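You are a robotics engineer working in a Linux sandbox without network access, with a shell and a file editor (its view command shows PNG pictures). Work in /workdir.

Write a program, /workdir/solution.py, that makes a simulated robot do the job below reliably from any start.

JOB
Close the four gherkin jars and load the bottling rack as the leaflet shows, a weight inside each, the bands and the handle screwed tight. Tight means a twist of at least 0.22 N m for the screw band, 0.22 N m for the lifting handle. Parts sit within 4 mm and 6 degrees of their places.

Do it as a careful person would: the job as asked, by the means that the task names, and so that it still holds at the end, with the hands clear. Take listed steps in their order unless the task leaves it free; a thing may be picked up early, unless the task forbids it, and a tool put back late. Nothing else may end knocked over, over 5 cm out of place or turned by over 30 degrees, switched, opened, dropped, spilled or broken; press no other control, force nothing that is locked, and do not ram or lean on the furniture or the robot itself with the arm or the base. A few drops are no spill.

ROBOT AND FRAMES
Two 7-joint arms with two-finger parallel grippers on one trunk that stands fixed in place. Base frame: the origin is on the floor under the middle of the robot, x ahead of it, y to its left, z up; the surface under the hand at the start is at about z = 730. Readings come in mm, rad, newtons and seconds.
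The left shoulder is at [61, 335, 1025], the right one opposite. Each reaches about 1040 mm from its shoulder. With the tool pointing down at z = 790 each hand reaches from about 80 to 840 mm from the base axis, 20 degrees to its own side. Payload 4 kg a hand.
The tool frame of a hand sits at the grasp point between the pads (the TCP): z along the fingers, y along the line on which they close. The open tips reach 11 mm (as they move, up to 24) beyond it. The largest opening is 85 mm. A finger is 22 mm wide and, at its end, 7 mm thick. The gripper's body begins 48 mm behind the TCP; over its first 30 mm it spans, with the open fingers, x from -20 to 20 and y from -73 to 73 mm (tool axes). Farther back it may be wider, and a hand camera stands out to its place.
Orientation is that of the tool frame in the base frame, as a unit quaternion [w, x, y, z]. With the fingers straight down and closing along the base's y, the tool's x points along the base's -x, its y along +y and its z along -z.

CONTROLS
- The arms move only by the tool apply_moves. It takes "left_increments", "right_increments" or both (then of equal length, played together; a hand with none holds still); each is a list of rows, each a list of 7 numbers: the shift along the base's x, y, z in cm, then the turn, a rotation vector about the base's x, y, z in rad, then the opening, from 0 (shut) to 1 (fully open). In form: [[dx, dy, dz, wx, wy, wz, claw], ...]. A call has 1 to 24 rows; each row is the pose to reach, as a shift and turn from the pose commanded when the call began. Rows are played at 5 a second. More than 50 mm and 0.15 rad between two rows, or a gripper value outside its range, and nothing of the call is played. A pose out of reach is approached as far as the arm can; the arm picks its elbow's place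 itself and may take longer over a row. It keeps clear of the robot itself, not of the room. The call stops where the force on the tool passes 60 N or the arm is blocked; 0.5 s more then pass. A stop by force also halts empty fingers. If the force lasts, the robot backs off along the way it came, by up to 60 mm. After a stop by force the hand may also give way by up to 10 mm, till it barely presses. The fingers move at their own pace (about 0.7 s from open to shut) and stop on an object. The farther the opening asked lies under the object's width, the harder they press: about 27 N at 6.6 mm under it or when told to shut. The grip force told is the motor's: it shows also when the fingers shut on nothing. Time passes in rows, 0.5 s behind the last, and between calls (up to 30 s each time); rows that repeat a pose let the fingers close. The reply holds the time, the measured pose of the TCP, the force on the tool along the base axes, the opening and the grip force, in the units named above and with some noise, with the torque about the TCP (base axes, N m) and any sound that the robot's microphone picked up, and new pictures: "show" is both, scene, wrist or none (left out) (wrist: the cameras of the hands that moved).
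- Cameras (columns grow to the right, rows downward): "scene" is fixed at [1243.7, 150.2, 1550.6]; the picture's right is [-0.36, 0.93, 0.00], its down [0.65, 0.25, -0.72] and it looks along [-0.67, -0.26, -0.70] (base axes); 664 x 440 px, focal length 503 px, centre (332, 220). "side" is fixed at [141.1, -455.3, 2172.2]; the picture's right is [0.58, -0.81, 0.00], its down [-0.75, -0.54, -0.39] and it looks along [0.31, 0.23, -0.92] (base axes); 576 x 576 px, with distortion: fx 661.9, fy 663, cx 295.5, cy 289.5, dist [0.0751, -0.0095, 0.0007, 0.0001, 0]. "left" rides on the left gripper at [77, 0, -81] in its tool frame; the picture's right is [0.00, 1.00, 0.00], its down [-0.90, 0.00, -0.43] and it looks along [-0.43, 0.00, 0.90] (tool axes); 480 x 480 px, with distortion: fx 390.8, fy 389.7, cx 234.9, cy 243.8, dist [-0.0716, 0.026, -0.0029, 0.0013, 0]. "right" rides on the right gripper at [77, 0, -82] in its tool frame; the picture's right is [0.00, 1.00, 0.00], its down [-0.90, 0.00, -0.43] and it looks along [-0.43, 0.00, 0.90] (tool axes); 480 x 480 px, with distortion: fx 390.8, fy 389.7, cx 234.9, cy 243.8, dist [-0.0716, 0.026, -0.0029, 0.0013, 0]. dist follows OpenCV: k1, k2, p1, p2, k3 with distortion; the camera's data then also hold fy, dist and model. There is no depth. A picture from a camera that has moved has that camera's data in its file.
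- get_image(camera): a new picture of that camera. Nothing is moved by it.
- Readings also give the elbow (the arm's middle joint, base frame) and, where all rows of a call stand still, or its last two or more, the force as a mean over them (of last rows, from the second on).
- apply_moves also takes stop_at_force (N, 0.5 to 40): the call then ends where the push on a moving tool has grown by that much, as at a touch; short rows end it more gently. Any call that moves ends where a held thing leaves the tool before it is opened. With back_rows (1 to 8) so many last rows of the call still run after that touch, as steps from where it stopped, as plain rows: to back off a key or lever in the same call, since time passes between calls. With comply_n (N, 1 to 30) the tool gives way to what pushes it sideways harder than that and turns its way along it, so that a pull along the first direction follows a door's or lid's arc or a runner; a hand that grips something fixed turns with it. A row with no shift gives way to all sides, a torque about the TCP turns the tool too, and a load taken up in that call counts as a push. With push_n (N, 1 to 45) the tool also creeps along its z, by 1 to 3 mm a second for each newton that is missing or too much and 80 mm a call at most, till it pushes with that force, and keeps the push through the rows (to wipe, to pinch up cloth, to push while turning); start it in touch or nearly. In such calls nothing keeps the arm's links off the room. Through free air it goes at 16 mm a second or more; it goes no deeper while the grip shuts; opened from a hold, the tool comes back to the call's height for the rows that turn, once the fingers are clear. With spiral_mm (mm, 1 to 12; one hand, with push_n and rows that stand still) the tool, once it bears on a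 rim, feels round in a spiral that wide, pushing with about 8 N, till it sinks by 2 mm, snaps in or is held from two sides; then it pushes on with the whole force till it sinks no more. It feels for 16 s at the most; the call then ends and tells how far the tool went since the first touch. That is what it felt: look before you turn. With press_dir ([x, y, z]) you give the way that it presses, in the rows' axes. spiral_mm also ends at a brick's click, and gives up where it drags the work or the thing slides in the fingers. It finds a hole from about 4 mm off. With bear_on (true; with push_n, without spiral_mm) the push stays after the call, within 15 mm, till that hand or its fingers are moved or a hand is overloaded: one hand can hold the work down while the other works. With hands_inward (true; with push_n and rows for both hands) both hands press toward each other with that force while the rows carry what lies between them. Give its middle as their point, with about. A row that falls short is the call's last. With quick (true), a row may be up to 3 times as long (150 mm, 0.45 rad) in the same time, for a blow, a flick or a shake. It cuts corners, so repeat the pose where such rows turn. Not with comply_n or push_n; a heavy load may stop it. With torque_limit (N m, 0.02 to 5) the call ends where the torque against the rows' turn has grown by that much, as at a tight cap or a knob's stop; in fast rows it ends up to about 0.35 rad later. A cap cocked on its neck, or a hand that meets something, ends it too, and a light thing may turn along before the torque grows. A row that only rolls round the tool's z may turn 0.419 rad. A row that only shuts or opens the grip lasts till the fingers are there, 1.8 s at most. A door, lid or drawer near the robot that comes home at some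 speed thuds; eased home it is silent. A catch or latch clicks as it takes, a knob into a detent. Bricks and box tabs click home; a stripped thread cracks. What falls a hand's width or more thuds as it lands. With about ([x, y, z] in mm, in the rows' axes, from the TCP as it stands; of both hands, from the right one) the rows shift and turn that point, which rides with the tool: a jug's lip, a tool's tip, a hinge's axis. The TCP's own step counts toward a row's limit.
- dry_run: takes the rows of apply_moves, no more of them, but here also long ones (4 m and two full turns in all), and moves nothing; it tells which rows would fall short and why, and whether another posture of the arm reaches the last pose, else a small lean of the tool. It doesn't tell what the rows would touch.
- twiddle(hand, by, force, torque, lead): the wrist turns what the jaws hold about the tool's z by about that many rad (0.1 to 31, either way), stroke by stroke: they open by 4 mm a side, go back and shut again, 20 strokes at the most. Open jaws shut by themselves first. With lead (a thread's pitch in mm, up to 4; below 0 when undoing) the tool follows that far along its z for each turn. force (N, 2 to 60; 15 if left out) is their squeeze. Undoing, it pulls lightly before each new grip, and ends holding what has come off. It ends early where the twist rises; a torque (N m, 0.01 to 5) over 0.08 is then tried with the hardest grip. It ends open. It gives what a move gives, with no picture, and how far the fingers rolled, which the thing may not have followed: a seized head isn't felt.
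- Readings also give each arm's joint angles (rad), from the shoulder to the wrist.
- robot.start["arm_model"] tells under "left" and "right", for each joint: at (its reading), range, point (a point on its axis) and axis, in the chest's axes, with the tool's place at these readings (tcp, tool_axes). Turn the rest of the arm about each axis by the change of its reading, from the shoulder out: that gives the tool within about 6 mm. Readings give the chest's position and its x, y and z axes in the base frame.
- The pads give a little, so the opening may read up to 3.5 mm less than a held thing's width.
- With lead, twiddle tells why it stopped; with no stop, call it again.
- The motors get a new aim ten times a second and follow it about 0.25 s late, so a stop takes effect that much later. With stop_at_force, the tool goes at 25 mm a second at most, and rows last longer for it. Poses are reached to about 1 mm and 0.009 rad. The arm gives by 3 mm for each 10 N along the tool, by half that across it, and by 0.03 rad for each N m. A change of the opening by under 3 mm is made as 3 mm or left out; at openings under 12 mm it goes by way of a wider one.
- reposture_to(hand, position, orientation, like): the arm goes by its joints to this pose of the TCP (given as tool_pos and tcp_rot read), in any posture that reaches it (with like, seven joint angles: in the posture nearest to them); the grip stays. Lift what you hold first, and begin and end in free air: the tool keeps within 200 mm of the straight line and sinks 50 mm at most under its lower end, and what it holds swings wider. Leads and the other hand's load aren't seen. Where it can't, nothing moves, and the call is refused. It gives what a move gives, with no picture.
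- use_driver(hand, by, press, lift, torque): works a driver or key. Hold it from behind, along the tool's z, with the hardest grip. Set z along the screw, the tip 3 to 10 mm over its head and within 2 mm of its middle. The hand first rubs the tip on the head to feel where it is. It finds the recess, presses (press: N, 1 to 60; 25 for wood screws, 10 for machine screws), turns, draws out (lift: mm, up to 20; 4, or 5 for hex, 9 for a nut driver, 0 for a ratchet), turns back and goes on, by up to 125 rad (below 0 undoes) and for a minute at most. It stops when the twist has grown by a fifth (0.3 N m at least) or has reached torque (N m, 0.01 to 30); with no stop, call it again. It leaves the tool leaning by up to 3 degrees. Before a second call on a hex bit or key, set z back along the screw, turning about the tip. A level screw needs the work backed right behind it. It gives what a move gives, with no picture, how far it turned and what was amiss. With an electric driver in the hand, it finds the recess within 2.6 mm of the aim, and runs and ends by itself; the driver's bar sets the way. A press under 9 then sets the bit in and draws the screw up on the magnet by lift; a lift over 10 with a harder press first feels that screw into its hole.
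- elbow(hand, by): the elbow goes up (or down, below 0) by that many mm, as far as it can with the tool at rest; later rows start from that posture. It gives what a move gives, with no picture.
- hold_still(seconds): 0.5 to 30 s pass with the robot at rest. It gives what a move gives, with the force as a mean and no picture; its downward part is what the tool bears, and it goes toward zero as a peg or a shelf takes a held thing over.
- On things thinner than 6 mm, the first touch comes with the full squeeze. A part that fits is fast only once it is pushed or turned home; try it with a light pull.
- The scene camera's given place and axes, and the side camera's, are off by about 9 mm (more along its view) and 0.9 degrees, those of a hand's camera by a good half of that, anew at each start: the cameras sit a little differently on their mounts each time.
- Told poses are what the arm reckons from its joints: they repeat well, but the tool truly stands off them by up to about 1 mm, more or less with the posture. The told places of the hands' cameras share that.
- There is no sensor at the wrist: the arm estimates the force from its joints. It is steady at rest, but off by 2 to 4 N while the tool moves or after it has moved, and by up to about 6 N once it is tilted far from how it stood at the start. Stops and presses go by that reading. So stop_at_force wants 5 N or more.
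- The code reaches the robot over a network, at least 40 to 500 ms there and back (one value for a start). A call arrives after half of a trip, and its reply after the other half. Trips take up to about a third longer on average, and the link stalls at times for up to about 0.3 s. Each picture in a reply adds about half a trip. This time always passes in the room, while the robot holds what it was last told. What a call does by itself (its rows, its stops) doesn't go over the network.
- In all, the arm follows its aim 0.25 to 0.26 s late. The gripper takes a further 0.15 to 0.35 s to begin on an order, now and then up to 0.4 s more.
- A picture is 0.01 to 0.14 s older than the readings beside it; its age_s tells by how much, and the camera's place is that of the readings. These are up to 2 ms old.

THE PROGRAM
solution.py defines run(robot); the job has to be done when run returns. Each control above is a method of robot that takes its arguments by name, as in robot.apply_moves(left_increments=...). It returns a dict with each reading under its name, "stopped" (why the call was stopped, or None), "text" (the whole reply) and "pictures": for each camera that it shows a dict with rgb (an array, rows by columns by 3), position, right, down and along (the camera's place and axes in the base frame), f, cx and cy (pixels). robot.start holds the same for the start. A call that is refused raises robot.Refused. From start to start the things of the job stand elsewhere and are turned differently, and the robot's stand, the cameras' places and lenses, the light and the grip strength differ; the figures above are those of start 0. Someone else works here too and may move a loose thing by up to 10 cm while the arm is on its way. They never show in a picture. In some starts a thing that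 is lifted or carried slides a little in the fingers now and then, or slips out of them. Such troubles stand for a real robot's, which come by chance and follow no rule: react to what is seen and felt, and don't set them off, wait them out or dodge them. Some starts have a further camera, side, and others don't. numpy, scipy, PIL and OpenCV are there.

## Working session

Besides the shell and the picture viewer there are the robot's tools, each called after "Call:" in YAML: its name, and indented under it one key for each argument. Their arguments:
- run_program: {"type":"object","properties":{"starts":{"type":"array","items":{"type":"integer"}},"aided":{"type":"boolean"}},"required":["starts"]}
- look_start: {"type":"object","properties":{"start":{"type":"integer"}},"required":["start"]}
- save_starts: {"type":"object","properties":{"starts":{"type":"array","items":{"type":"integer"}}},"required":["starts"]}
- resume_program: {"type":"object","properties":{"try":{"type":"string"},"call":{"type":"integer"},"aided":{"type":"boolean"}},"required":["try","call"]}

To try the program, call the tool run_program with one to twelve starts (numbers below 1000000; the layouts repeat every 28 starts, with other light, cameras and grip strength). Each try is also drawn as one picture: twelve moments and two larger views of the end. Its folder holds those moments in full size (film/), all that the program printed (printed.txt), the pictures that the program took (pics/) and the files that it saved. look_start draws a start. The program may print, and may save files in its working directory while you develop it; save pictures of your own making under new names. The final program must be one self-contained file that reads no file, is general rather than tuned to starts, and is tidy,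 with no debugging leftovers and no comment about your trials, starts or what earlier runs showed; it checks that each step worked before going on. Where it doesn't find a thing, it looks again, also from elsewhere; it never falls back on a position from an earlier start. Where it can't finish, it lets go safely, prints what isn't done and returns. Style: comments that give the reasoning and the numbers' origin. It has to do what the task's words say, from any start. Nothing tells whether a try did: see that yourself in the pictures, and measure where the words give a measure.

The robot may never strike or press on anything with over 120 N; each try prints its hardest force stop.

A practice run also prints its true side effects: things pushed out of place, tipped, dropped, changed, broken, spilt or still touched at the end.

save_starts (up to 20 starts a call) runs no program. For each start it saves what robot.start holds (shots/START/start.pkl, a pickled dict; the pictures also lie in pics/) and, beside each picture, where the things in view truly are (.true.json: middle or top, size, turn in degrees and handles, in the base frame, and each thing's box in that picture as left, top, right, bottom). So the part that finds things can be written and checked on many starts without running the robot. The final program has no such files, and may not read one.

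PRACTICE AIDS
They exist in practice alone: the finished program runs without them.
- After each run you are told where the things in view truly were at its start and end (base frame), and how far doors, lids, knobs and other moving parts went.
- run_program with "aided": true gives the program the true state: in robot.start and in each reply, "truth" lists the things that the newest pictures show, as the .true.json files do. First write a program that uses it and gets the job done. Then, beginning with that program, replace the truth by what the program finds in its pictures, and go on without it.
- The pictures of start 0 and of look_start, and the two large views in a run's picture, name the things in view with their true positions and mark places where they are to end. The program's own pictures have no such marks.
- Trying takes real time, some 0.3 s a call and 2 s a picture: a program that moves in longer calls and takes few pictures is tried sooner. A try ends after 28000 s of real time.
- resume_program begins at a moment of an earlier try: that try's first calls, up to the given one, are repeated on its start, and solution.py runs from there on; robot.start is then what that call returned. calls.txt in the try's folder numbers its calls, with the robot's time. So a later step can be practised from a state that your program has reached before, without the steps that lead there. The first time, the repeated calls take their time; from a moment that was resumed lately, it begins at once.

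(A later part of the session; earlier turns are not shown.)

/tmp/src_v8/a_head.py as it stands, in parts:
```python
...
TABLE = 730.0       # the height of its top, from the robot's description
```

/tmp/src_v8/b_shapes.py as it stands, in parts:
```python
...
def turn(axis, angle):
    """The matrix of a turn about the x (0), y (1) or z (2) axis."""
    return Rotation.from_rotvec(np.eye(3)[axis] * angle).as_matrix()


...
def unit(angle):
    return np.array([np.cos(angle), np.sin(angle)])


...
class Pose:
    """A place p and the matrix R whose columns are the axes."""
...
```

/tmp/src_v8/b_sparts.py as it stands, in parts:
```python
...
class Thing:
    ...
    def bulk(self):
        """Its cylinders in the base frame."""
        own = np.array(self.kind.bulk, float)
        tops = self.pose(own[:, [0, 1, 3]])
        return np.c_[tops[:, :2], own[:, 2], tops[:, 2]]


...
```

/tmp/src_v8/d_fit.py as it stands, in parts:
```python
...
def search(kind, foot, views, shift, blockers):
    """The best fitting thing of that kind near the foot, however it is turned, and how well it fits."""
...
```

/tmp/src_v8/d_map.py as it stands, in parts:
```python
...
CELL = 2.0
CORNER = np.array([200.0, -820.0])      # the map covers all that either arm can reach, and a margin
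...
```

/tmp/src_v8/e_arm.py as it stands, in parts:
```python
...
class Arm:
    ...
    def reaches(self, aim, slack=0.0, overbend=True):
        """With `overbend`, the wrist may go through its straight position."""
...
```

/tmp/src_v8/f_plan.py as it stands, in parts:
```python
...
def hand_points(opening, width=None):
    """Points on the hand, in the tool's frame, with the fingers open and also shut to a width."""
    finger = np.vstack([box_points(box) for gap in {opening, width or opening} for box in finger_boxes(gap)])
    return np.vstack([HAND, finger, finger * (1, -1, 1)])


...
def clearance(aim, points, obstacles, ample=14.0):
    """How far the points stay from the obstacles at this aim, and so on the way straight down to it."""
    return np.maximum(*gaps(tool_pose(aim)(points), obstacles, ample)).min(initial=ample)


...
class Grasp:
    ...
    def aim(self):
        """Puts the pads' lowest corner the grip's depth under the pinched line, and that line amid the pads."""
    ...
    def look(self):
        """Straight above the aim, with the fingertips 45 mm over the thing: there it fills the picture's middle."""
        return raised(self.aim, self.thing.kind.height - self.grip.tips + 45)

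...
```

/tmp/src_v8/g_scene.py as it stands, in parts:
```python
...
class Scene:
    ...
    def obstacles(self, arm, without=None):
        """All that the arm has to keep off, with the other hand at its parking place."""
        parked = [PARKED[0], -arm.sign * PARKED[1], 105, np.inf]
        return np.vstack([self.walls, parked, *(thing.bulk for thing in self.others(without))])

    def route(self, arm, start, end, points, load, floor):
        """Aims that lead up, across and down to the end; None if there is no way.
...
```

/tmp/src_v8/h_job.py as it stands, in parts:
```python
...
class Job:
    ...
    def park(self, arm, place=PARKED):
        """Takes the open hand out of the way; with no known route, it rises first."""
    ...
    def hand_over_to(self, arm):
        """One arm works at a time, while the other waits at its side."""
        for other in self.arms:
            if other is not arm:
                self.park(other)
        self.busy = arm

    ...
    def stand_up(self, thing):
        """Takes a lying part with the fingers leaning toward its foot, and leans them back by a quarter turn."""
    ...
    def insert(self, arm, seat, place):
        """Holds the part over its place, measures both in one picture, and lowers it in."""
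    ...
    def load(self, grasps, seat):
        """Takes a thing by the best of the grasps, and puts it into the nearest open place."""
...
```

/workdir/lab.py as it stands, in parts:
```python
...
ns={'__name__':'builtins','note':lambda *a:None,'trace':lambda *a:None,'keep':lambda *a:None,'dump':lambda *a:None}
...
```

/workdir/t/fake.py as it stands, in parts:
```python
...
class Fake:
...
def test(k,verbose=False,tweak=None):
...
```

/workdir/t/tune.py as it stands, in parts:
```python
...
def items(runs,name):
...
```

```bash
cd /workdir; export PYTHONPATH=$PYTHONPATH:/workdir; cat > t/ev_way.py <<'E'
import sys; sys.path.insert(0,'t')
from fake import *
rb=Fake(25); job=Job(rb); sc=job.scene
d=pickle.load(open('runs/036_start3021/scene3.pkl','rb')); mk=lambda e:Thing(ns[e[0]],Pose(e[1],e[2]))
for a in job.arms: job.hand_over_to(a); job.park(a)
A=[mk(e) for e in d['assembly']]; sc.rack=A[0]; sc.loaded={i:t for i,t in enumerate(A[1:])}; sc.loose=[mk(e) for e in d['loose']]; sc.room=d['room'].astype(float); sc.walls=d['walls']
h=sc.loose[0]; print(h.pose.p,np.degrees(h.pose.yaw))
ns['note']=print
def tk(g):
    print('grasp',g.arm.side,g.aim.round(2),g.look.round(2),g.merit,'from',g.arm.aim.round(2), 'reach',g.arm.reaches(g.look))
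    arm=g.arm; pts=hand_points(g.grip.opening,85)
    old=ns['lay_path']
    def lp(arm,start,end,path,points,obstacles,floor):
        r=old(arm,start,end,path,points,obstacles,floor)
        walls=np.isinf(obstacles[:,3])
        print(' wall',round(min(clearance(a,points,obstacles[walls]) for a in path),1),'unreach',[a.round(1).tolist() for a in path[2:] if not arm.reaches(a,slack=14)][:2],r is not None)
        return r
    ns['lay_path']=lp
    sc.route(arm,arm.aim,g.look,pts,None,TABLE+105); raise SystemExit
job.take=tk
job.stand_up(h)
E
python3 t/ev_way.py 2>&1 | head -20
```

```text
[537.83367323  35.08649619 730.        ] -147.80731387653336
grasp left [5.4306e+02 3.8380e+01 7.5365e+02 5.6000e-01 8.7000e-01] [5.4306e+02 3.8380e+01 8.1665e+02 5.6000e-01 8.7000e-01] 3.301946570182019 from [510.   450.   970.     3.39   0.  ] reach True
 wall 14.0 unreach [[543.1, 38.4, 853.2, 0.6, 0.9]] False
 wall 14.0 unreach [[543.1, 38.4, 853.3, 0.6, 0.9]] False
 wall 14.0 unreach [[543.1, 38.4, 853.2, 0.6, 0.9]] False
 wall 14.0 unreach [[543.1, 38.4, 853.3, 0.6, 0.9]] False
 wall 10.0 unreach [[543.1, 38.4, 853.1, 0.6, 0.9]] False
 wall 0.5 unreach [[515.7, 436.5, 0.0, 3.1, 0.1], [518.5, 429.7, 0.0, 3.0, 0.1]] False
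 wall 14.0 unreach [[536.0, 301.4, 853.7, 3.4, 0.8], [536.0, 279.4, 853.4, 3.4, 0.9]] False
 wall 8.7 unreach [[536.0, 301.4, 853.7, 3.4, 0.8], [536.0, 294.1, 853.4, 3.3, 0.8]] False
 wall 14.0 unreach [[543.1, 38.4, 853.4, 0.6, 0.9]] False
 wall 14.0 unreach [[543.1, 38.4, 853.5, 0.6, 0.9]] False
 wall 14.0 unreach [[543.1, 38.4, 853.3, 0.6, 0.9]] False
 wall 14.0 unreach [[543.1, 38.4, 853.5, 0.6, 0.9]] False
 wall 14.0 unreach [[543.1, 38.4, 853.2, 0.6, 0.9]] False
 wall 14.0 unreach [[543.1, 38.4, 853.3, 0.6, 0.9]] False
 wall 14.0 unreach [[543.1, 38.4, 853.2, 0.6, 0.9]] False
 wall 14.0 unreach [[543.1, 38.4, 853.3, 0.6, 0.9]] False
 wall 12.8 unreach [[543.1, 38.4, 853.1, 0.6, 0.9]] False
 wall 0.5 unreach [[511.2, 435.6, 0.0, 3.1, 0.1], [511.7, 428.3, 0.0, 3.0, 0.1]] False
```

```bash
cd /workdir; export PYTHONPATH=$PYTHONPATH:/workdir; cat > t/fuzz.py <<'E'
import sys,io,contextlib; sys.path.insert(0,'t')
from fake import *
def tweak_for(seed):
    def tweak(sc):
        rng=np.random.default_rng(seed)
        def free(t,p):
            i=((p[:2]-CORNER)/CELL).astype(int)
            if not(0<=i[0]<460 and 0<=i[1]<820) or sc.room[i[0],i[1]]<t.kind.radius+3: return False
            b=Thing(t.kind,Pose(p,t.pose.R)).bulk
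            return all((np.hypot(b[:,None,0]-o.bulk[:,0],b[:,None,1]-o.bulk[:,1])-b[:,None,2]-o.bulk[:,2]).min()>3 for o in [sc.rack]+sc.loose if o is not t)
        things=[t for t in sc.loose if t.kind.name=='handle']+list(rng.choice(sc.loose,2,replace=False))+[sc.rack]*(seed%3==0)
        for t in things:
            R=t.pose.R
            for _ in range(50):
                if t is not sc.rack: t.pose=Pose(t.pose.p,turn(2,rng.uniform(-3.14,3.14)))
                p=t.pose.p+np.r_[rng.uniform(30,100)*unit(rng.uniform(0,6.3)),0]
                if free(t,p): t.pose=Pose(p,t.pose.R); break
            else: t.pose=Pose(t.pose.p,R)
    return tweak
for seed in range(int(sys.argv[1]),int(sys.argv[2])):
    out=io.StringIO()
    with contextlib.redirect_stdout(out): test(seed%28,tweak=tweak_for(seed))
    L=[l for l in out.getvalue().splitlines() if 'is tight' not in l]
    if len(L)>1 or 'ok' not in L[-1]: print(seed,' | '.join(l[:130] for l in L),flush=True)
print('done')
E
(OMP_NUM_THREADS=1 OPENBLAS_NUM_THREADS=1 timeout 560 python3 t/fuzz.py 0 84 > /tmp/f1.txt 2>&1 &) ; OMP_NUM_THREADS=1 OPENBLAS_NUM_THREADS=1 timeout 560 python3 t/fuzz.py 84 168 > /tmp/f2.txt 2>&1; sleep 15; cat /tmp/f1.txt /tmp/f2.txt | cut -c1-420
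```

```text
Traceback (most recent call last):
  File "/workdir/t/fuzz.py", line 22, in <module>
    with contextlib.redirect_stdout(out): test(seed%28,tweak=tweak_for(seed))
                                          ~~~~^^^^^^^^^^^^^^^^^^^^^^^^^^^^^^^
  File "/workdir/t/fake.py", line 29, in test
    d=pickle.load(open(f'/workdir/scenes/{k}.pkl','rb')); sc=job.scene
                  ~~~~^^^^^^^^^^^^^^^^^^^^^^^^^^^^^^^^^
FileNotFoundError: [Errno 2] No such file or directory: '/workdir/scenes/0.pkl'
Traceback (most recent call last):
  File "/workdir/t/fuzz.py", line 22, in <module>
    with contextlib.redirect_stdout(out): test(seed%28,tweak=tweak_for(seed))
                                          ~~~~^^^^^^^^^^^^^^^^^^^^^^^^^^^^^^^
  File "/workdir/t/fake.py", line 29, in test
    d=pickle.load(open(f'/workdir/scenes/{k}.pkl','rb')); sc=job.scene
                  ~~~~^^^^^^^^^^^^^^^^^^^^^^^^^^^^^^^^^
FileNotFoundError: [Errno 2] No such file or directory: '/workdir/scenes/0.pkl'
```

```bash
cd /workdir; export PYTHONPATH=$PYTHONPATH:/workdir; ls scenes | tr '\n' ' '; python3 - <<'E'
import glob,shutil,os,re
have={}
for p in sorted(glob.glob('runs/0[23]*_start*/scene1.pkl')):
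    n=int(re.search(r'start(\d+)',p)[1]); 
    if int(p.split('/')[1][:3])>=24: have[n%28]=p
print(sorted(have))
for k,p in have.items(): shutil.copy(p,f'scenes/{k+280}.pkl')
E
ls shots | wc -l; sed -i 's/test(seed%28,/test(280+seed%28,/' t/fuzz.py; for k in $(seq 0 27); do [ -f scenes/$((k+280)).pkl ] || cp scenes/$k.pkl scenes/$((k+280)).pkl; done
(OMP_NUM_THREADS=1 OPENBLAS_NUM_THREADS=1 timeout 540 python3 t/fuzz.py 0 84 > /tmp/f1.txt 2>&1 &) ; OMP_NUM_THREADS=1 OPENBLAS_NUM_THREADS=1 timeout 540 python3 t/fuzz.py 84 168 > /tmp/f2.txt 2>&1; sleep 15; cat /tmp/f1.txt /tmp/f2.txt | cut -c1-420
```

```text
1.pkl 12.pkl 13.pkl 14.pkl 17.pkl 2.pkl 23.pkl 25.pkl 3.pkl 6.pkl 7.pkl 9.pkl [0, 1, 2, 3, 4, 5, 6, 7, 8, 9, 10, 11, 12, 13, 14, 15, 16, 17, 18, 19, 20, 21, 22, 23, 24, 25, 26, 27]
88
1 Setback: there is no free way for the hand | Setback: there is no free way for the hand | 281 ok 2s rows 3213 calls 384 [799. -81.] [570.   0.] jR0* hL0* jL0* RACKR24 RACKR12 RACKR12 RACKR0 jL24* wL12* hL0* hL50*
Traceback (most recent call last):
  File "/workdir/t/fake.py", line 53, in test
    try: job.work(); left=sc.open_seats()
         ~~~~~~~~^^
  File "/workdir/src/h_job.py", line 573, in work
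    if self.attempt(self.advance):
       ~~~~~~~~~~~~^^^^^^^^^^^^^^
  File "/workdir/src/h_job.py", line 559, in attempt
    step()
    ~~~~^^
  File "/workdir/src/h_job.py", line 503, in advance
    return self.bring_rack_nearer(goal)
           ~~~~~~~~~~~~~~~~~~~~~~^^^^^^
  File "/workdir/src/h_job.py", line 203, in bring_rack_nearer
    return self.shift(in_way,
           ~~~~~~~~~~^^^^^^^^
  File "/workdir/src/h_job.py", line 193, in shift
    if self.take(grasp):
       ~~~~~~~~~^^^^^^^
  File "/workdir/t/fake.py", line 46, in mytake
    rb.w=g.grip.width; log.append(f"{g.thing.kind.name[0] if g.thing.kind is not RACK else 'RACK'}{g.arm.side[0].upper()}{np.degrees(g.lean):.0f}"); return take(g)
                                                                                                                                                            ~~~~^^^
  File "/workdir/src/h_job.py", line 133, in take
    self.set_posture(arm)
    ~~~~~~~~~~~~~~~~^^^^^
  File "/workdir/src/h_job.py", line 82, in set_posture
    arm.unflip(mirrored(arm, *CLEAR))
    ~~~~~~~~~~^^^^^^^^^^^^^^^^^^^^^^^
  File "/workdir/src/e_arm.py", line 107, in unflip
    self.read(self.robot.reposture_to(hand=self.side, position=aim[:3].tolist(), orientation=[w, x, y, z],
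              ^^^^^^^^^^^^^^^^^^^^^^^
AttributeError: 'Fake' object has no attribute 'reposture_to'
7 287 LEFT 0s rows 60 calls 5 [773.  89.] [773.  89.] 
29 Setback: there is no free way for the hand | Setback: there is no free way for the hand | 281 ok 3s rows 3184 calls 385 [799. -81.] [570.   0.] jR0* jL0* hR0* RACKR24 RACKR12 RACKR12 RACKR0 jL24* wL35* bR35* hR0* hR50*
Traceback (most recent call last):
  File "/workdir/t/fake.py", line 53, in test
    try: job.work(); left=sc.open_seats()
         ~~~~~~~~^^
  File "/workdir/src/h_job.py", line 573, in work
    if self.attempt(self.advance):
       ~~~~~~~~~~~~^^^^^^^^^^^^^^
  File "/workdir/src/h_job.py", line 559, in attempt
    step()
    ~~~~^^
  File "/workdir/src/h_job.py", line 503, in advance
    return self.bring_rack_nearer(goal)
           ~~~~~~~~~~~~~~~~~~~~~~^^^^^^
  File "/workdir/src/h_job.py", line 203, in bring_rack_nearer
    return self.shift(in_way,
           ~~~~~~~~~~^^^^^^^^
  File "/workdir/src/h_job.py", line 193, in shift
    if self.take(grasp):
       ~~~~~~~~~^^^^^^^
  File "/workdir/t/fake.py", line 46, in mytake
    rb.w=g.grip.width; log.append(f"{g.thing.kind.name[0] if g.thing.kind is not RACK else 'RACK'}{g.arm.side[0].upper()}{np.degrees(g.lean):.0f}"); return take(g)
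                                                                                                                                                            ~~~~^^^
  File "/workdir/src/h_job.py", line 133, in take
    self.set_posture(arm)
    ~~~~~~~~~~~~~~~~^^^^^
  File "/workdir/src/h_job.py", line 82, in set_posture
    arm.unflip(mirrored(arm, *CLEAR))
    ~~~~~~~~~~^^^^^^^^^^^^^^^^^^^^^^^
  File "/workdir/src/e_arm.py", line 107, in unflip
    self.read(self.robot.reposture_to(hand=self.side, position=aim[:3].tolist(), orientation=[w, x, y, z],
              ^^^^^^^^^^^^^^^^^^^^^^^
AttributeError: 'Fake' object has no attribute 'reposture_to'
35 287 LEFT 0s rows 60 calls 5 [773.  89.] [773.  89.] 
41 Setback: no way is found to fetch the handle | Setback: no way is found to fetch the handle | Setback: no way is found to fetch the handle | Setback: no way is found to fetch the handle | Setback: no way is found to fetch the handle | 293 LEFT 2s rows 2349 calls 293 [ 552. -121.] [520. -60.] lL0* RACKL0 jL24* wL24* wL24*
Traceback (most recent call last):
  File "/workdir/t/fake.py", line 53, in test
    try: job.work(); left=sc.open_seats()
         ~~~~~~~~^^
  File "/workdir/src/h_job.py", line 573, in work
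    if self.attempt(self.advance):
       ~~~~~~~~~~~~^^^^^^^^^^^^^^
  File "/workdir/src/h_job.py", line 559, in attempt
    step()
    ~~~~^^
  File "/workdir/src/h_job.py", line 503, in advance
    return self.bring_rack_nearer(goal)
           ~~~~~~~~~~~~~~~~~~~~~~^^^^^^
  File "/workdir/src/h_job.py", line 203, in bring_rack_nearer
    return self.shift(in_way,
           ~~~~~~~~~~^^^^^^^^
  File "/workdir/src/h_job.py", line 193, in shift
    if self.take(grasp):
       ~~~~~~~~~^^^^^^^
  File "/workdir/t/fake.py", line 46, in mytake
    rb.w=g.grip.width; log.append(f"{g.thing.kind.name[0] if g.thing.kind is not RACK else 'RACK'}{g.arm.side[0].upper()}{np.degrees(g.lean):.0f}"); return take(g)
                                                                                                                                                            ~~~~^^^
  File "/workdir/src/h_job.py", line 133, in take
    self.set_posture(arm)
    ~~~~~~~~~~~~~~~~^^^^^
  File "/workdir/src/h_job.py", line 82, in set_posture
    arm.unflip(mirrored(arm, *CLEAR))
    ~~~~~~~~~~^^^^^^^^^^^^^^^^^^^^^^^
  File "/workdir/src/e_arm.py", line 107, in unflip
    self.read(self.robot.reposture_to(hand=self.side, position=aim[:3].tolist(), orientation=[w, x, y, z],
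              ^^^^^^^^^^^^^^^^^^^^^^^
AttributeError: 'Fake' object has no attribute 'reposture_to'
63 287 LEFT 0s rows 60 calls 5 [773.  89.] [792.  28.] 
done
85 Setback: there is no free way for the hand | Setback: there is no free way for the hand | 281 ok 2s rows 3084 calls 370 [799. -81.] [570.   0.] jR0* jL0* hR0* RACKR24 RACKR12 RACKR12 RACKR0 jL12* wL35* hR50*
Traceback (most recent call last):
  File "/workdir/t/fake.py", line 53, in test
    try: job.work(); left=sc.open_seats()
         ~~~~~~~~^^
  File "/workdir/src/h_job.py", line 573, in work
    if self.attempt(self.advance):
       ~~~~~~~~~~~~^^^^^^^^^^^^^^
  File "/workdir/src/h_job.py", line 559, in attempt
    step()
    ~~~~^^
  File "/workdir/src/h_job.py", line 503, in advance
    return self.bring_rack_nearer(goal)
           ~~~~~~~~~~~~~~~~~~~~~~^^^^^^
  File "/workdir/src/h_job.py", line 203, in bring_rack_nearer
    return self.shift(in_way,
           ~~~~~~~~~~^^^^^^^^
  File "/workdir/src/h_job.py", line 193, in shift
    if self.take(grasp):
       ~~~~~~~~~^^^^^^^
  File "/workdir/t/fake.py", line 46, in mytake
    rb.w=g.grip.width; log.append(f"{g.thing.kind.name[0] if g.thing.kind is not RACK else 'RACK'}{g.arm.side[0].upper()}{np.degrees(g.lean):.0f}"); return take(g)
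                                                                                                                                                            ~~~~^^^
  File "/workdir/src/h_job.py", line 133, in take
    self.set_posture(arm)
    ~~~~~~~~~~~~~~~~^^^^^
  File "/workdir/src/h_job.py", line 82, in set_posture
    arm.unflip(mirrored(arm, *CLEAR))
    ~~~~~~~~~~^^^^^^^^^^^^^^^^^^^^^^^
  File "/workdir/src/e_arm.py", line 107, in unflip
    self.read(self.robot.reposture_to(hand=self.side, position=aim[:3].tolist(), orientation=[w, x, y, z],
              ^^^^^^^^^^^^^^^^^^^^^^^
AttributeError: 'Fake' object has no attribute 'reposture_to'
91 287 LEFT 0s rows 60 calls 5 [773.  89.] [773.  89.] 
Traceback (most recent call last):
  File "/workdir/t/fake.py", line 53, in test
    try: job.work(); left=sc.open_seats()
         ~~~~~~~~^^
  File "/workdir/src/h_job.py", line 573, in work
    if self.attempt(self.advance):
       ~~~~~~~~~~~~^^^^^^^^^^^^^^
  File "/workdir/src/h_job.py", line 559, in attempt
    step()
    ~~~~^^
  File "/workdir/src/h_job.py", line 503, in advance
    return self.bring_rack_nearer(goal)
           ~~~~~~~~~~~~~~~~~~~~~~^^^^^^
  File "/workdir/src/h_job.py", line 203, in bring_rack_nearer
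    return self.shift(in_way,
           ~~~~~~~~~~^^^^^^^^
  File "/workdir/src/h_job.py", line 193, in shift
    if self.take(grasp):
       ~~~~~~~~~^^^^^^^
  File "/workdir/t/fake.py", line 46, in mytake
    rb.w=g.grip.width; log.append(f"{g.thing.kind.name[0] if g.thing.kind is not RACK else 'RACK'}{g.arm.side[0].upper()}{np.degrees(g.lean):.0f}"); return take(g)
                                                                                                                                                            ~~~~^^^
  File "/workdir/src/h_job.py", line 133, in take
    self.set_posture(arm)
    ~~~~~~~~~~~~~~~~^^^^^
  File "/workdir/src/h_job.py", line 82, in set_posture
    arm.unflip(mirrored(arm, *CLEAR))
    ~~~~~~~~~~^^^^^^^^^^^^^^^^^^^^^^^
  File "/workdir/src/e_arm.py", line 107, in unflip
    self.read(self.robot.reposture_to(hand=self.side, position=aim[:3].tolist(), orientation=[w, x, y, z],
              ^^^^^^^^^^^^^^^^^^^^^^^
AttributeError: 'Fake' object has no attribute 'reposture_to'
119 287 LEFT 0s rows 60 calls 5 [773.  89.] [773.  89.] 
141 Setback: there is no free way for the hand | Setback: there is no free way for the hand | Setback: there is no free way for the hand | Setback: there is no free way for the hand | Setback: there is no free way for the hand | 281 LEFT 2s rows 2073 calls 276 [799. -81.] [570.   0.] jR0* hR0* jL0* RACKL35 RACKL24 RACKL12 RACKL0 jL24* wL35*
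Traceback (most recent call last):
  File "/workdir/t/fake.py", line 53, in test
    try: job.work(); left=sc.open_seats()
         ~~~~~~~~^^
  File "/workdir/src/h_job.py", line 573, in work
    if self.attempt(self.advance):
       ~~~~~~~~~~~~^^^^^^^^^^^^^^
  File "/workdir/src/h_job.py", line 559, in attempt
    step()
    ~~~~^^
  File "/workdir/src/h_job.py", line 503, in advance
    return self.bring_rack_nearer(goal)
           ~~~~~~~~~~~~~~~~~~~~~~^^^^^^
  File "/workdir/src/h_job.py", line 203, in bring_rack_nearer
    return self.shift(in_way,
           ~~~~~~~~~~^^^^^^^^
  File "/workdir/src/h_job.py", line 193, in shift
    if self.take(grasp):
       ~~~~~~~~~^^^^^^^
  File "/workdir/t/fake.py", line 46, in mytake
    rb.w=g.grip.width; log.append(f"{g.thing.kind.name[0] if g.thing.kind is not RACK else 'RACK'}{g.arm.side[0].upper()}{np.degrees(g.lean):.0f}"); return take(g)
                                                                                                                                                            ~~~~^^^
  File "/workdir/src/h_job.py", line 133, in take
    self.set_posture(arm)
    ~~~~~~~~~~~~~~~~^^^^^
  File "/workdir/src/h_job.py", line 82, in set_posture
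    arm.unflip(mirrored(arm, *CLEAR))
    ~~~~~~~~~~^^^^^^^^^^^^^^^^^^^^^^^
  File "/workdir/src/e_arm.py", line 107, in unflip
    self.read(self.robot.reposture_to(hand=self.side, position=aim[:3].tolist(), orientation=[w, x, y, z],
              ^^^^^^^^^^^^^^^^^^^^^^^
AttributeError: 'Fake' object has no attribute 'reposture_to'
147 287 LEFT 0s rows 60 calls 5 [773.  89.] [812.  90.] 
149 Setback: there is no free way for the hand | Setback: there is no free way for the hand | 289 ok 3s rows 3009 calls 350 [614. -12.] [570.   0.] jR0* jL0* RACKL0 jL12* jR24* lL12* hL50*
done
```

```bash
cd /workdir && ls && wc -l src/*.py && cat build.py && ls t
```

```text
build.py
cal0.py
cam.py
dev.py
eng0.py
explib.py
grid.py
lab.py
meas.py
mont.py
mounts.pkl
pics
runs
scenes
shots
solution.py
src
start0
summ.py
t
   22 src/a_head.py
  130 src/b_shapes.py
  147 src/b_sparts.py
  129 src/c_view.py
   64 src/d_calibrate.py
   85 src/d_fit.py
  101 src/d_map.py
  166 src/e_arm.py
  136 src/f_plan.py
  192 src/g_scene.py
  587 src/h_job.py
   31 src/z_dev.py
 1790 total
"""build.py [final] -> solution.py"""
import glob,re,sys
final=len(sys.argv)>1
s=''.join(open(f).read() for f in sorted(glob.glob('/workdir/src/[a-y]_*.py')))
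if final: s=re.sub(r'^ +(note|trace|keep|dump)\(.*\n','',s,flags=re.M)
else: s+=open('/workdir/src/z_dev.py').read()
compile(s,'solution.py','exec'); open('/workdir/solution.py','w').write(s); print(len(s.splitlines()),'lines')
cal.py
cover.py
crop.py
dbg.py
ends.py
ev_cast.py
ev_conf.py
ev_find.py
ev_find2.py
ev_handle.py
ev_hang.py
ev_hang2.py
ev_jar.py
ev_load.py
ev_lost.py
ev_lying.py
ev_same.py
ev_seat.py
ev_syaw.py
ev_way.py
ev_yaw.py
exp.sh
fake.py
fuzz.py
lint.py
mem.py
mkscenes.py
model.py
prof.py
q.py
rep.py
routes.py
rz.py
slides.py
slips.py
starts.py
sub.py
sv.py
t1.py
t2.py
t3.py
tight.py
tr.py
tune.py
```

```bash
cd /workdir && cat src/a_head.py src/b_shapes.py src/b_sparts.py src/c_view.py
```

```text
"""Closes four gherkin jars and loads the bottling rack, in the order that the leaflet shows.

The hand cameras do all the seeing. Each first finds its true mount from the table's pattern; their
pictures are then laid onto one map, where the parts are found by colour and fitted by their edges.
The rack is brought within reach of both hands, and one hand at a time fetches a part, measures it
against its place in one picture, lowers it in and checks it. Bands and handle are screwed down until
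the wrist feels well over the twist that is asked for. After any setback, the hand puts down what it
holds, looks over the table anew, and goes on from what it sees there.

Lengths are in mm and angles in rad, unless said otherwise. The base frame is the robot's.
"""

import itertools
from dataclasses import dataclass

import cv2
import numpy as np
from scipy import ndimage, optimize, sparse
from scipy.sparse.csgraph import dijkstra
from scipy.spatial.transform import Rotation

TABLE = 730.0       # the height of its top, from the robot's description


# ---------------------------------------------------------------- geometry

def turn(axis, angle):
    """The matrix of a turn about the x (0), y (1) or z (2) axis."""
    return Rotation.from_rotvec(np.eye(3)[axis] * angle).as_matrix()


def wrap(angle, period=2 * np.pi):
    return (angle + period / 2) % period - period / 2


def unit(angle):
    return np.array([np.cos(angle), np.sin(angle)])


def bearing(vector):
    return np.arctan2(vector[1], vector[0])


def apart(a, b):
    """The level distance between two points."""
    return float(np.hypot(a[0] - b[0], a[1] - b[1]))


class Pose:
    """A place p and the matrix R whose columns are the axes."""

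    def __init__(self, p=(0, 0, 0), R=None):
        self.p = np.array(p, float)
        self.R = np.eye(3) if R is None else np.array(R, float)

    @staticmethod
    def level(xy, yaw=0.0, z=TABLE):
        return Pose([xy[0], xy[1], z], turn(2, yaw))

    def __call__(self, points):
        return np.asarray(points, float) @ self.R.T + self.p

    def __matmul__(self, other):
        return Pose(self(other.p), self.R @ other.R)

    def inverse(self):
        return Pose(-self.R.T @ self.p, self.R.T)

    @property
    def yaw(self):
        return bearing((self.R[1, 1], -self.R[0, 1]))

    @property
    def lean(self):
        return float(np.arccos(np.clip(self.R[2, 2], -1, 1)))


class Prism:
    """A rectangle with round corners (a circle at the extreme), drawn up along z.

    A prism of no height is a mere line on a surface and hides nothing.
    """

    def __init__(self, half_x, half_y, corner, low, high, gap=2.5):
        points, normals = [], []
        for k, signs in enumerate(((1, 1), (-1, 1), (-1, -1), (1, -1))):
            centre = np.multiply(signs, (half_x - corner, half_y - corner))
            count = max(4, int(np.ceil(corner * np.pi / 2 / gap))) if corner else 0
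            for i in range(count):
                normals.append(unit((k + (i + 0.5) / count) * np.pi / 2))
                points.append(centre + corner * normals[-1])
            out, along = unit((k + 1) * np.pi / 2), unit((k + 2) * np.pi / 2)
            length = 2 * ((half_x, half_y)[k % 2] - corner)
            count = int(np.ceil(length / gap))
            for i in range(count):
                normals.append(out)
                points.append(centre + corner * out + along * length * (i + 0.5) / count)
        self.points, self.normals = np.array(points), np.array(normals)
        self.low, self.high, self.gap = low, high, gap
        _, first = np.unique(self.normals.round(4) + 0.0, axis=0, return_index=True)
        self.faces = np.vstack([np.c_[self.normals[first], np.zeros(len(first))], [[0, 0, 1], [0, 0, -1]]])
        self.offsets = np.r_[(self.normals * self.points).sum(1)[first], high, -low]

    def rim(self, z):
        return np.c_[self.points, np.full(len(self.points), float(z))]

    def edges(self, eye):
        """Points on the edges that face the eye, and the edges' directions there."""
        facing = ((eye[:2] - self.points) * self.normals).sum(1) > 0
        along = np.c_[-self.normals[:, 1], self.normals[:, 0], np.zeros(len(facing))]
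        if self.low == self.high:
            return self.rim(self.high), along
        top, foot = facing | (eye[2] > self.high), facing | (eye[2] < self.low)
        points, ways = [self.rim(self.high)[top], self.rim(self.low)[foot]], [along[top], along[foot]]
        heights = np.arange(self.low + self.gap / 2, self.high, self.gap)
        for i in np.flatnonzero(facing != np.roll(facing, 1)):
            points.append(np.c_[np.tile((self.points[i] + self.points[i - 1]) / 2, (len(heights), 1)), heights])
            ways.append(np.tile([0.0, 0.0, 1.0], (len(heights), 1)))
        return np.vstack(points), np.vstack(ways)

    def hides(self, points, eye, grow):
        """Whether the line from each point to the eye passes through the prism."""
        if self.low == self.high:
            return np.zeros(len(points), bool)
        room = self.offsets + grow - points @ self.faces.T
        rate = (eye - points) @ self.faces.T
        share = room / np.where(np.abs(rate) < 1e-9, 1e-9, rate)
        enter = np.where(rate <= -1e-9, share, 0).max(1)
        leave = np.where(rate > -1e-9, share, 1).min(1)
        return enter < leave


def block(half_x, half_y, corner, low, high, at=(0, 0)):
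    """A shape is a list of prisms, each with its pose. This one has a single prism."""
    return [(Prism(half_x, half_y, corner, low, high), Pose([*at, 0]))]


def disc(radius, low, high):
    return block(radius, radius, radius, low, high)


def placed(shape, pose):
    return [(prism, pose @ own) for prism, own in shape]


def hidden(points, eye, shape, grow=-0.3):
    """Which points lie behind the shape. It is shrunk a little, so as not to hide its own edges."""
    mask = np.zeros(len(points), bool)
    for prism, pose in shape:
        back = pose.inverse()
        mask |= prism.hides(back(points), back(eye), grow)
    return mask


# ---------------------------------------------------------------- the parts
# Sizes are in mm, measured in close pictures; heights count from a part's own foot.
# A shape follows the outline that a camera sees, which lies a little inside rounded edges.

@dataclass(frozen=True)
class Grip:
    height: float           # of the line that is pinched
    depth: float            # how far the fingers reach below that line
    hold: float             # how far the part can slide before they lose that face
    width: float
    opening: float          # on the way in and out
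    flats: tuple = None     # the turns at which the fingers meet flats; None if round
    ahead: float = 0.0      # of the part's origin, along its x

    @property
    def tips(self):
        return self.height - self.depth


@dataclass(eq=False)
class Kind:
    name: str
    shape: list
    bulk: list              # upright cylinders that hold it: x, y, radius, top
    period: float           # the turn after which it looks the same; 0 if round
    colour: str
    patch: tuple            # a ring of that colour: inner and outer radius, height
    radius: float           # beyond this the table shows
    grip: Grip
    other_grip: Grip = None     # for fetching it, where the first doesn't get at it
    standing: "Kind" = None     # for a part on its side: the same part upright,
    on_side: Pose = None        # and that one's pose in this one's frame

    @property
    def grips(self):
        return [grip for grip in (self.grip, self.other_grip) if grip]

    @property
    def height(self):
        return max(top for _, _, _, top in self.bulk)

    @property
    def lift(self):
        """It is carried this high: should it slip out, it falls little, yet the fingers don't drag it along."""
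        return max(self.height - self.grip.tips + 4, 15)


def lying(kind, middle, rest, bulk, patch, radius, *grips):
    """A part on its side, its foot toward x and its axis `rest` over the table, `middle` up from the foot."""
    pose = Pose([middle, 0, rest], turn(1, -QUARTER))
    return Kind(kind.name, placed(kind.shape, pose), bulk, 2 * np.pi, kind.colour, patch, radius, *grips,
                standing=kind, on_side=pose)


QUARTER = np.pi / 2
POCKETS = [(47, 47), (47, -47), (-47, -47), (-47, 47)]
RACK = Kind(
    "rack",
    block(90, 90, 0, 0, 6.5) + disc(8, 6.5, 106) + disc(4, 106, 138)
    + [part for at in POCKETS
       for part in block(29.75, 29.75, 0, 6.5, 28.5, at) + block(27.5, 27.5, 0, 28.5, 28.5, at)],
    [(0, 0, 8, 138)] + [(*at, 42, 28.5) for at in POCKETS]
    + [(x, y, 42, 7) for x in (-60, 0, 60) for y in (-60, 0, 60)],
    QUARTER, "any", (0, 86, 15), 127, Grip(92, 13, 27, 16, 50))
# The fingers' links would meet the jar's rim if the tips reached lower than 36 mm.
JAR = Kind(
    "jar", block(26, 26, 14.5, 3, 59) + disc(23.5, 62, 89.5) + disc(20.6, 89.5, 89.5), [(0, 0, 31, 62), (0, 0, 24, 90)],
    QUARTER, "green", (0, 22, 50), 31,
    Grip(50, 10, 19, 52, 70, tuple(np.arange(4) * QUARTER)), Grip(78, 14, 25, 47, 68))
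WEIGHT = Kind(
    "weight", disc(19, 2.5, 6.5) + disc(6.3, 6.5, 20), [(0, 0, 19, 6.5), (0, 0, 7, 20)],
    0, "pale", (0, 17, 6.5), 19, Grip(15, 7, 12, 14, 32))
LID = Kind(
    "lid", disc(23.3, 6.5, 12), [(0, 0, 23.5, 12)],
    0, "pale", (19, 23, 12), 23.5, Grip(9, 7, 10, 47, 62))
BAND = Kind(
    "band", disc(27, 0.5, 22) + disc(17.7, 22, 22), [(0, 0, 27.5, 22)],
    0, "gold", (19, 26.5, 22), 27.5, Grip(14, 10, 18, 55, 70))
# The ring's hub has eight flats, which lie between the spokes.
RING = Kind(
    "ring",
    disc(70.5, 3, 3) + disc(60.8, 3, 3) + block(60, 3.8, 0, 3, 3) + block(3.8, 60, 0, 3, 3)
    + disc(12, 3, 18) + disc(4.5, 18, 18),
    [(0, 0, 71, 3), (0, 0, 12, 18)],
    QUARTER, "grey", (62, 70, 3), 71, Grip(12, 7, 13, 22, 44, tuple((np.arange(8) + 0.5) * QUARTER / 2)))
# The handle's bar runs along y, and the fingers take it by the ends.
HANDLE = Kind(
    "handle", disc(10.5, 1, 19) + block(7.3, 29, 3, 19, 35), [(0, y, 12, 36) for y in (-20, 0, 20)],
    np.pi, "dark", (0, 9, 36), 31, Grip(27, 15, 23, 60, 74, (0, np.pi)))
LYING_HANDLE = lying(
    HANDLE, 27, 10.5, [(0, y, 12, 19) for y in (-20, 0, 20)] + [(17, 0, 13, 21)], (0, 12, 14), 31,
    Grip(10.5, 7.5, 15, 60, 74, (0, np.pi)), Grip(10.5, 7.5, 15, 36, 52, (QUARTER, -QUARTER), 9))
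# A jar lies only after a fall. It is taken near its shoulder, where the palm stays clear of its rim.
LYING_JAR = lying(
    JAR, 36, 26, [(-32, 0, 30, 50), (-8, 0, 30, 52), (16, 0, 33, 52)], (0, 20, 30), 58,
    Grip(28, 12, 20, 52, 70, (0, np.pi), -10))
# Where a part may stand or lie, the likelier comes first.
POSTURES = {"jar": [JAR, LYING_JAR], "handle": [LYING_HANDLE, HANDLE]}


@dataclass(eq=False)
class Thing:
    kind: Kind
    pose: Pose

    @property
    def shape(self):
        return placed(self.kind.shape, self.pose)

    @property
    def top(self):
        return self.bulk[:, 3].max()

    @property
    def bulk(self):
        """Its cylinders in the base frame."""
        own = np.array(self.kind.bulk, float)
        tops = self.pose(own[:, [0, 1, 3]])
        return np.c_[tops[:, :2], own[:, 2], tops[:, 2]]


def shape_of(things):
    return [part for thing in things for part in thing.shape]


@dataclass(frozen=True)
class Seat:
    """Where a kind goes in the rack. The heights are those of its foot over the table."""
    kind: Kind
    places: list
    entry: float            # here it would land on a rim if it were off centre
    lowest: float           # this far it is lowered
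    final: float            # here it ends, after falling or being screwed down
    release: float          # the opening that frees it without touching anything else
    press: float = 4        # it is sent this much farther, so as to touch down for sure
    lead: float = 0         # its thread's pitch


# The leaflet's order. The neck stops the fingers, so a weight and a lid slide the last bit down it alone.
SEATS = [Seat(JAR, POCKETS, 28.5, 7, 7, 60),
         Seat(WEIGHT, POCKETS, 97, 83.5, 69, 20, press=0),
         Seat(LID, POCKETS, 97, 93.5, 91, 56, press=0),
         Seat(BAND, POCKETS, 103, 88, 83, 63, lead=3.5),
         Seat(RING, [(0, 0)], 138, 106, 106, 40),
         Seat(HANDLE, [(0, 0)], 138, 130, 124, 76, lead=1.5)]


# ---------------------------------------------------------------- pictures

def tip_reach(opening):
    """How far the fingertips stand beyond the grasp point: they swing on links 57.5 mm long."""
    return np.sqrt(57.5 ** 2 - (opening / 2 - 5.5) ** 2) - 33


def finger_boxes(opening):
    """One finger as boxes in the tool's frame (tip, pad, knuckle, links), each as its x, y and z spans."""
    face, tip = opening / 2, tip_reach(opening)
    return [((-11, 11), (face, face + 7), (tip - 6, tip)),
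            ((-11, 11), (face, face + 13), (tip - 38, tip - 6)),
            ((-14, 14), (face + 4, face + 24), (tip - 45, tip - 28)),
            ((-19, 19), (face + 4, face + 33), (-46, tip - 40))]


def sample(image, pixels):
    """The image's values at a 2-d array of pixels; zero outside it."""
    return cv2.remap(np.asarray(image, np.float32), np.asarray(pixels, np.float32), None, cv2.INTER_LINEAR)


class View:
    """A hand camera's picture with its geometry.

    `mount` corrects the camera's told pose: a shift along its axes in mm, then a
    rotation vector in 1/200 rad (about a mm at the working distance).
    """

    def __init__(self, picture, tool, opening, mount):
        self.rgb = np.asarray(picture["rgb"], np.uint8)
        self.tool, self.opening = tool, opening
        axes = np.array([picture["right"], picture["down"], picture["along"]], float).T
        self.told = Pose(picture["position"], Rotation.from_matrix(axes).as_matrix())
        self.focal = np.array([picture["f"], picture.get("fy", picture["f"])], float)
        self.centre = np.array([picture["cx"], picture["cy"]], float)
        self.distortion = np.array(picture.get("dist", [0] * 5), float)
        rgb = self.rgb.astype(np.float32)
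        logs = np.log(cv2.GaussianBlur(rgb, (0, 0), 1.5) + 4)
        red, green, blue = logs.transpose(2, 0, 1)
        self.tone = np.dstack([blue - red, green - (red + blue) / 2, logs.mean(2)])
        # Products of the slopes of log colour give an edge's strength across any direction.
        logs = np.log(cv2.GaussianBlur(rgb, (0, 0), 0.9) + 0.6 * np.median(rgb) + 1)
        across, down = cv2.Sobel(logs, -1, 1, 0) / 8, cv2.Sobel(logs, -1, 0, 1) / 8
        self.slopes = np.dstack([(across * across).sum(2), 2 * (across * down).sum(2), (down * down).sum(2)])
        self.remount(mount)
        self.mask_fingers()
        self.colours = {}

    def mask_fingers(self):
        """Marks as open the pixels that the hand's own fingers don't cover."""
        self.open = np.pad(np.ones(np.subtract(self.rgb.shape[:2], 6), np.float32), 3)
        for side, box in itertools.product((-1, 1), finger_boxes(self.opening)):
            self.cover(self.tool(np.array(list(itertools.product(*box))) * (1, side, 1)))

    def cover(self, points):
        """Leaves out the pixels in and just around the outline of these points."""
        outline = cv2.convexHull(self.project(points).round().astype(np.int32))
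        cv2.fillConvexPoly(self.open, outline, 0)
        cv2.polylines(self.open, [outline], True, 0, 7)

    def sort_colours(self, cast):
        """Sorts the pixels by how they differ from the table, whose blueness and greenness are `cast`.

        The table is a greyish blue: plain grey is about 0.25 less blue, in log colour.
        """
        blueness, greenness = (self.tone[..., :2] - cast).transpose(2, 0, 1)
        # Overexposed metal is white whatever its colour and the camera's cast; the table is never that bright.
        glare = self.rgb.min(2) > 215
        table = (blueness > -0.11) & (np.abs(greenness) < 0.035) & ~glare & (self.open > 0)
        light = self.tone[..., 2] - np.median(self.tone[..., 2][table] if table.any() else self.tone[..., 2])
        table &= np.abs(light - 0.05) < 0.65
        table = cv2.medianBlur(table.astype(np.uint8), 5) > 0
        gold = blueness < -0.52
        other = ~table & ~gold
        masks = {"table": table, "any": ~table, "gold": gold | glare, "pale": other & (light > 0.3),
                 "green": other & (greenness > 0.05) & (light < 0.45),
                 "grey": other & (greenness < 0.065), "dark": other & (greenness < 0.065) & (light < 0.1)}
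        self.colours = {name: mask & (self.open > 0) for name, mask in masks.items()}

    def remount(self, mount):
        self.pose = self.told @ Pose(mount[:3], Rotation.from_rotvec(mount[3:] / 200).as_matrix())
        self.eye = self.pose.p

    def project(self, points):
        local = (np.asarray(points, float) - self.eye) @ self.pose.R
        # The clip keeps points far outside the picture from folding back into it.
        flat = np.clip(local[..., :2] / np.maximum(local[..., 2:], 1e-3), -1.3, 1.3)
        x, y = flat[..., 0], flat[..., 1]
        k1, k2, p1, p2, k3 = self.distortion
        r = x * x + y * y
        gain = 1 + r * (k1 + r * (k2 + r * k3))
        bent = np.stack([x * gain + 2 * p1 * x * y + p2 * (r + 2 * x * x),
                         y * gain + p1 * (r + 2 * y * y) + 2 * p2 * x * y], -1)
        return bent * self.focal + self.centre

    def project_map(self, cells, z):
        """The pixels of a level grid. Only every fourth cell is projected, to save time and memory."""
        coarse = cv2.resize(cells, None, fx=0.25, fy=0.25, interpolation=cv2.INTER_AREA)
        pixels = self.project(np.dstack([coarse, np.full(coarse.shape[:2], z)]))
        return cv2.resize(pixels.astype(np.float32), cells.shape[1::-1])

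    def hit(self, pixels, z):
        """Where the rays through the pixels meet the level plane at z."""
        flat = (np.asarray(pixels, float).reshape(-1, 1, 2) - self.centre) / self.focal
        flat = cv2.undistortPoints(flat, np.eye(3), self.distortion).reshape(-1, 2)
        rays = np.c_[flat, np.ones(len(flat))] @ self.pose.R.T
        return self.eye + rays * (z - self.eye[2]) / rays[:, 2:]

    def share(self, colour, points):
        return sample(self.colours[colour], self.project(points)[None]).mean()

    def lightness(self, points):
        """By how much three quarters of the points are lighter than the picture's median, in log colour."""
        return np.percentile(sample(self.tone, self.project(points)[None])[0, :, 2], 25) - np.median(self.tone[..., 2])

    def edge_strength(self, pixels, normals):
        """From 0 to 1, for rows of pixels and each row's direction; a slope of 6 % a pixel counts half."""
        weights = np.c_[normals[:, 0] ** 2, normals[:, 0] * normals[:, 1], normals[:, 1] ** 2]
        slope = np.sqrt(np.maximum((sample(self.slopes, pixels) * weights[:, None]).sum(2), 0))
        return slope / (slope + 0.06)


def table_cast(views):
    """The table's blueness and greenness in this camera: it fills most of the area in front of the robot."""
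    grid = np.dstack([*np.mgrid[450:750:8, -500:500:8], np.full((38, 125), TABLE)])
    tones = [sample(view.tone, view.project(grid))[sample(view.open, view.project(grid)) == 1] for view in views]
    return np.median(np.vstack(tones), 0)[:2]
```

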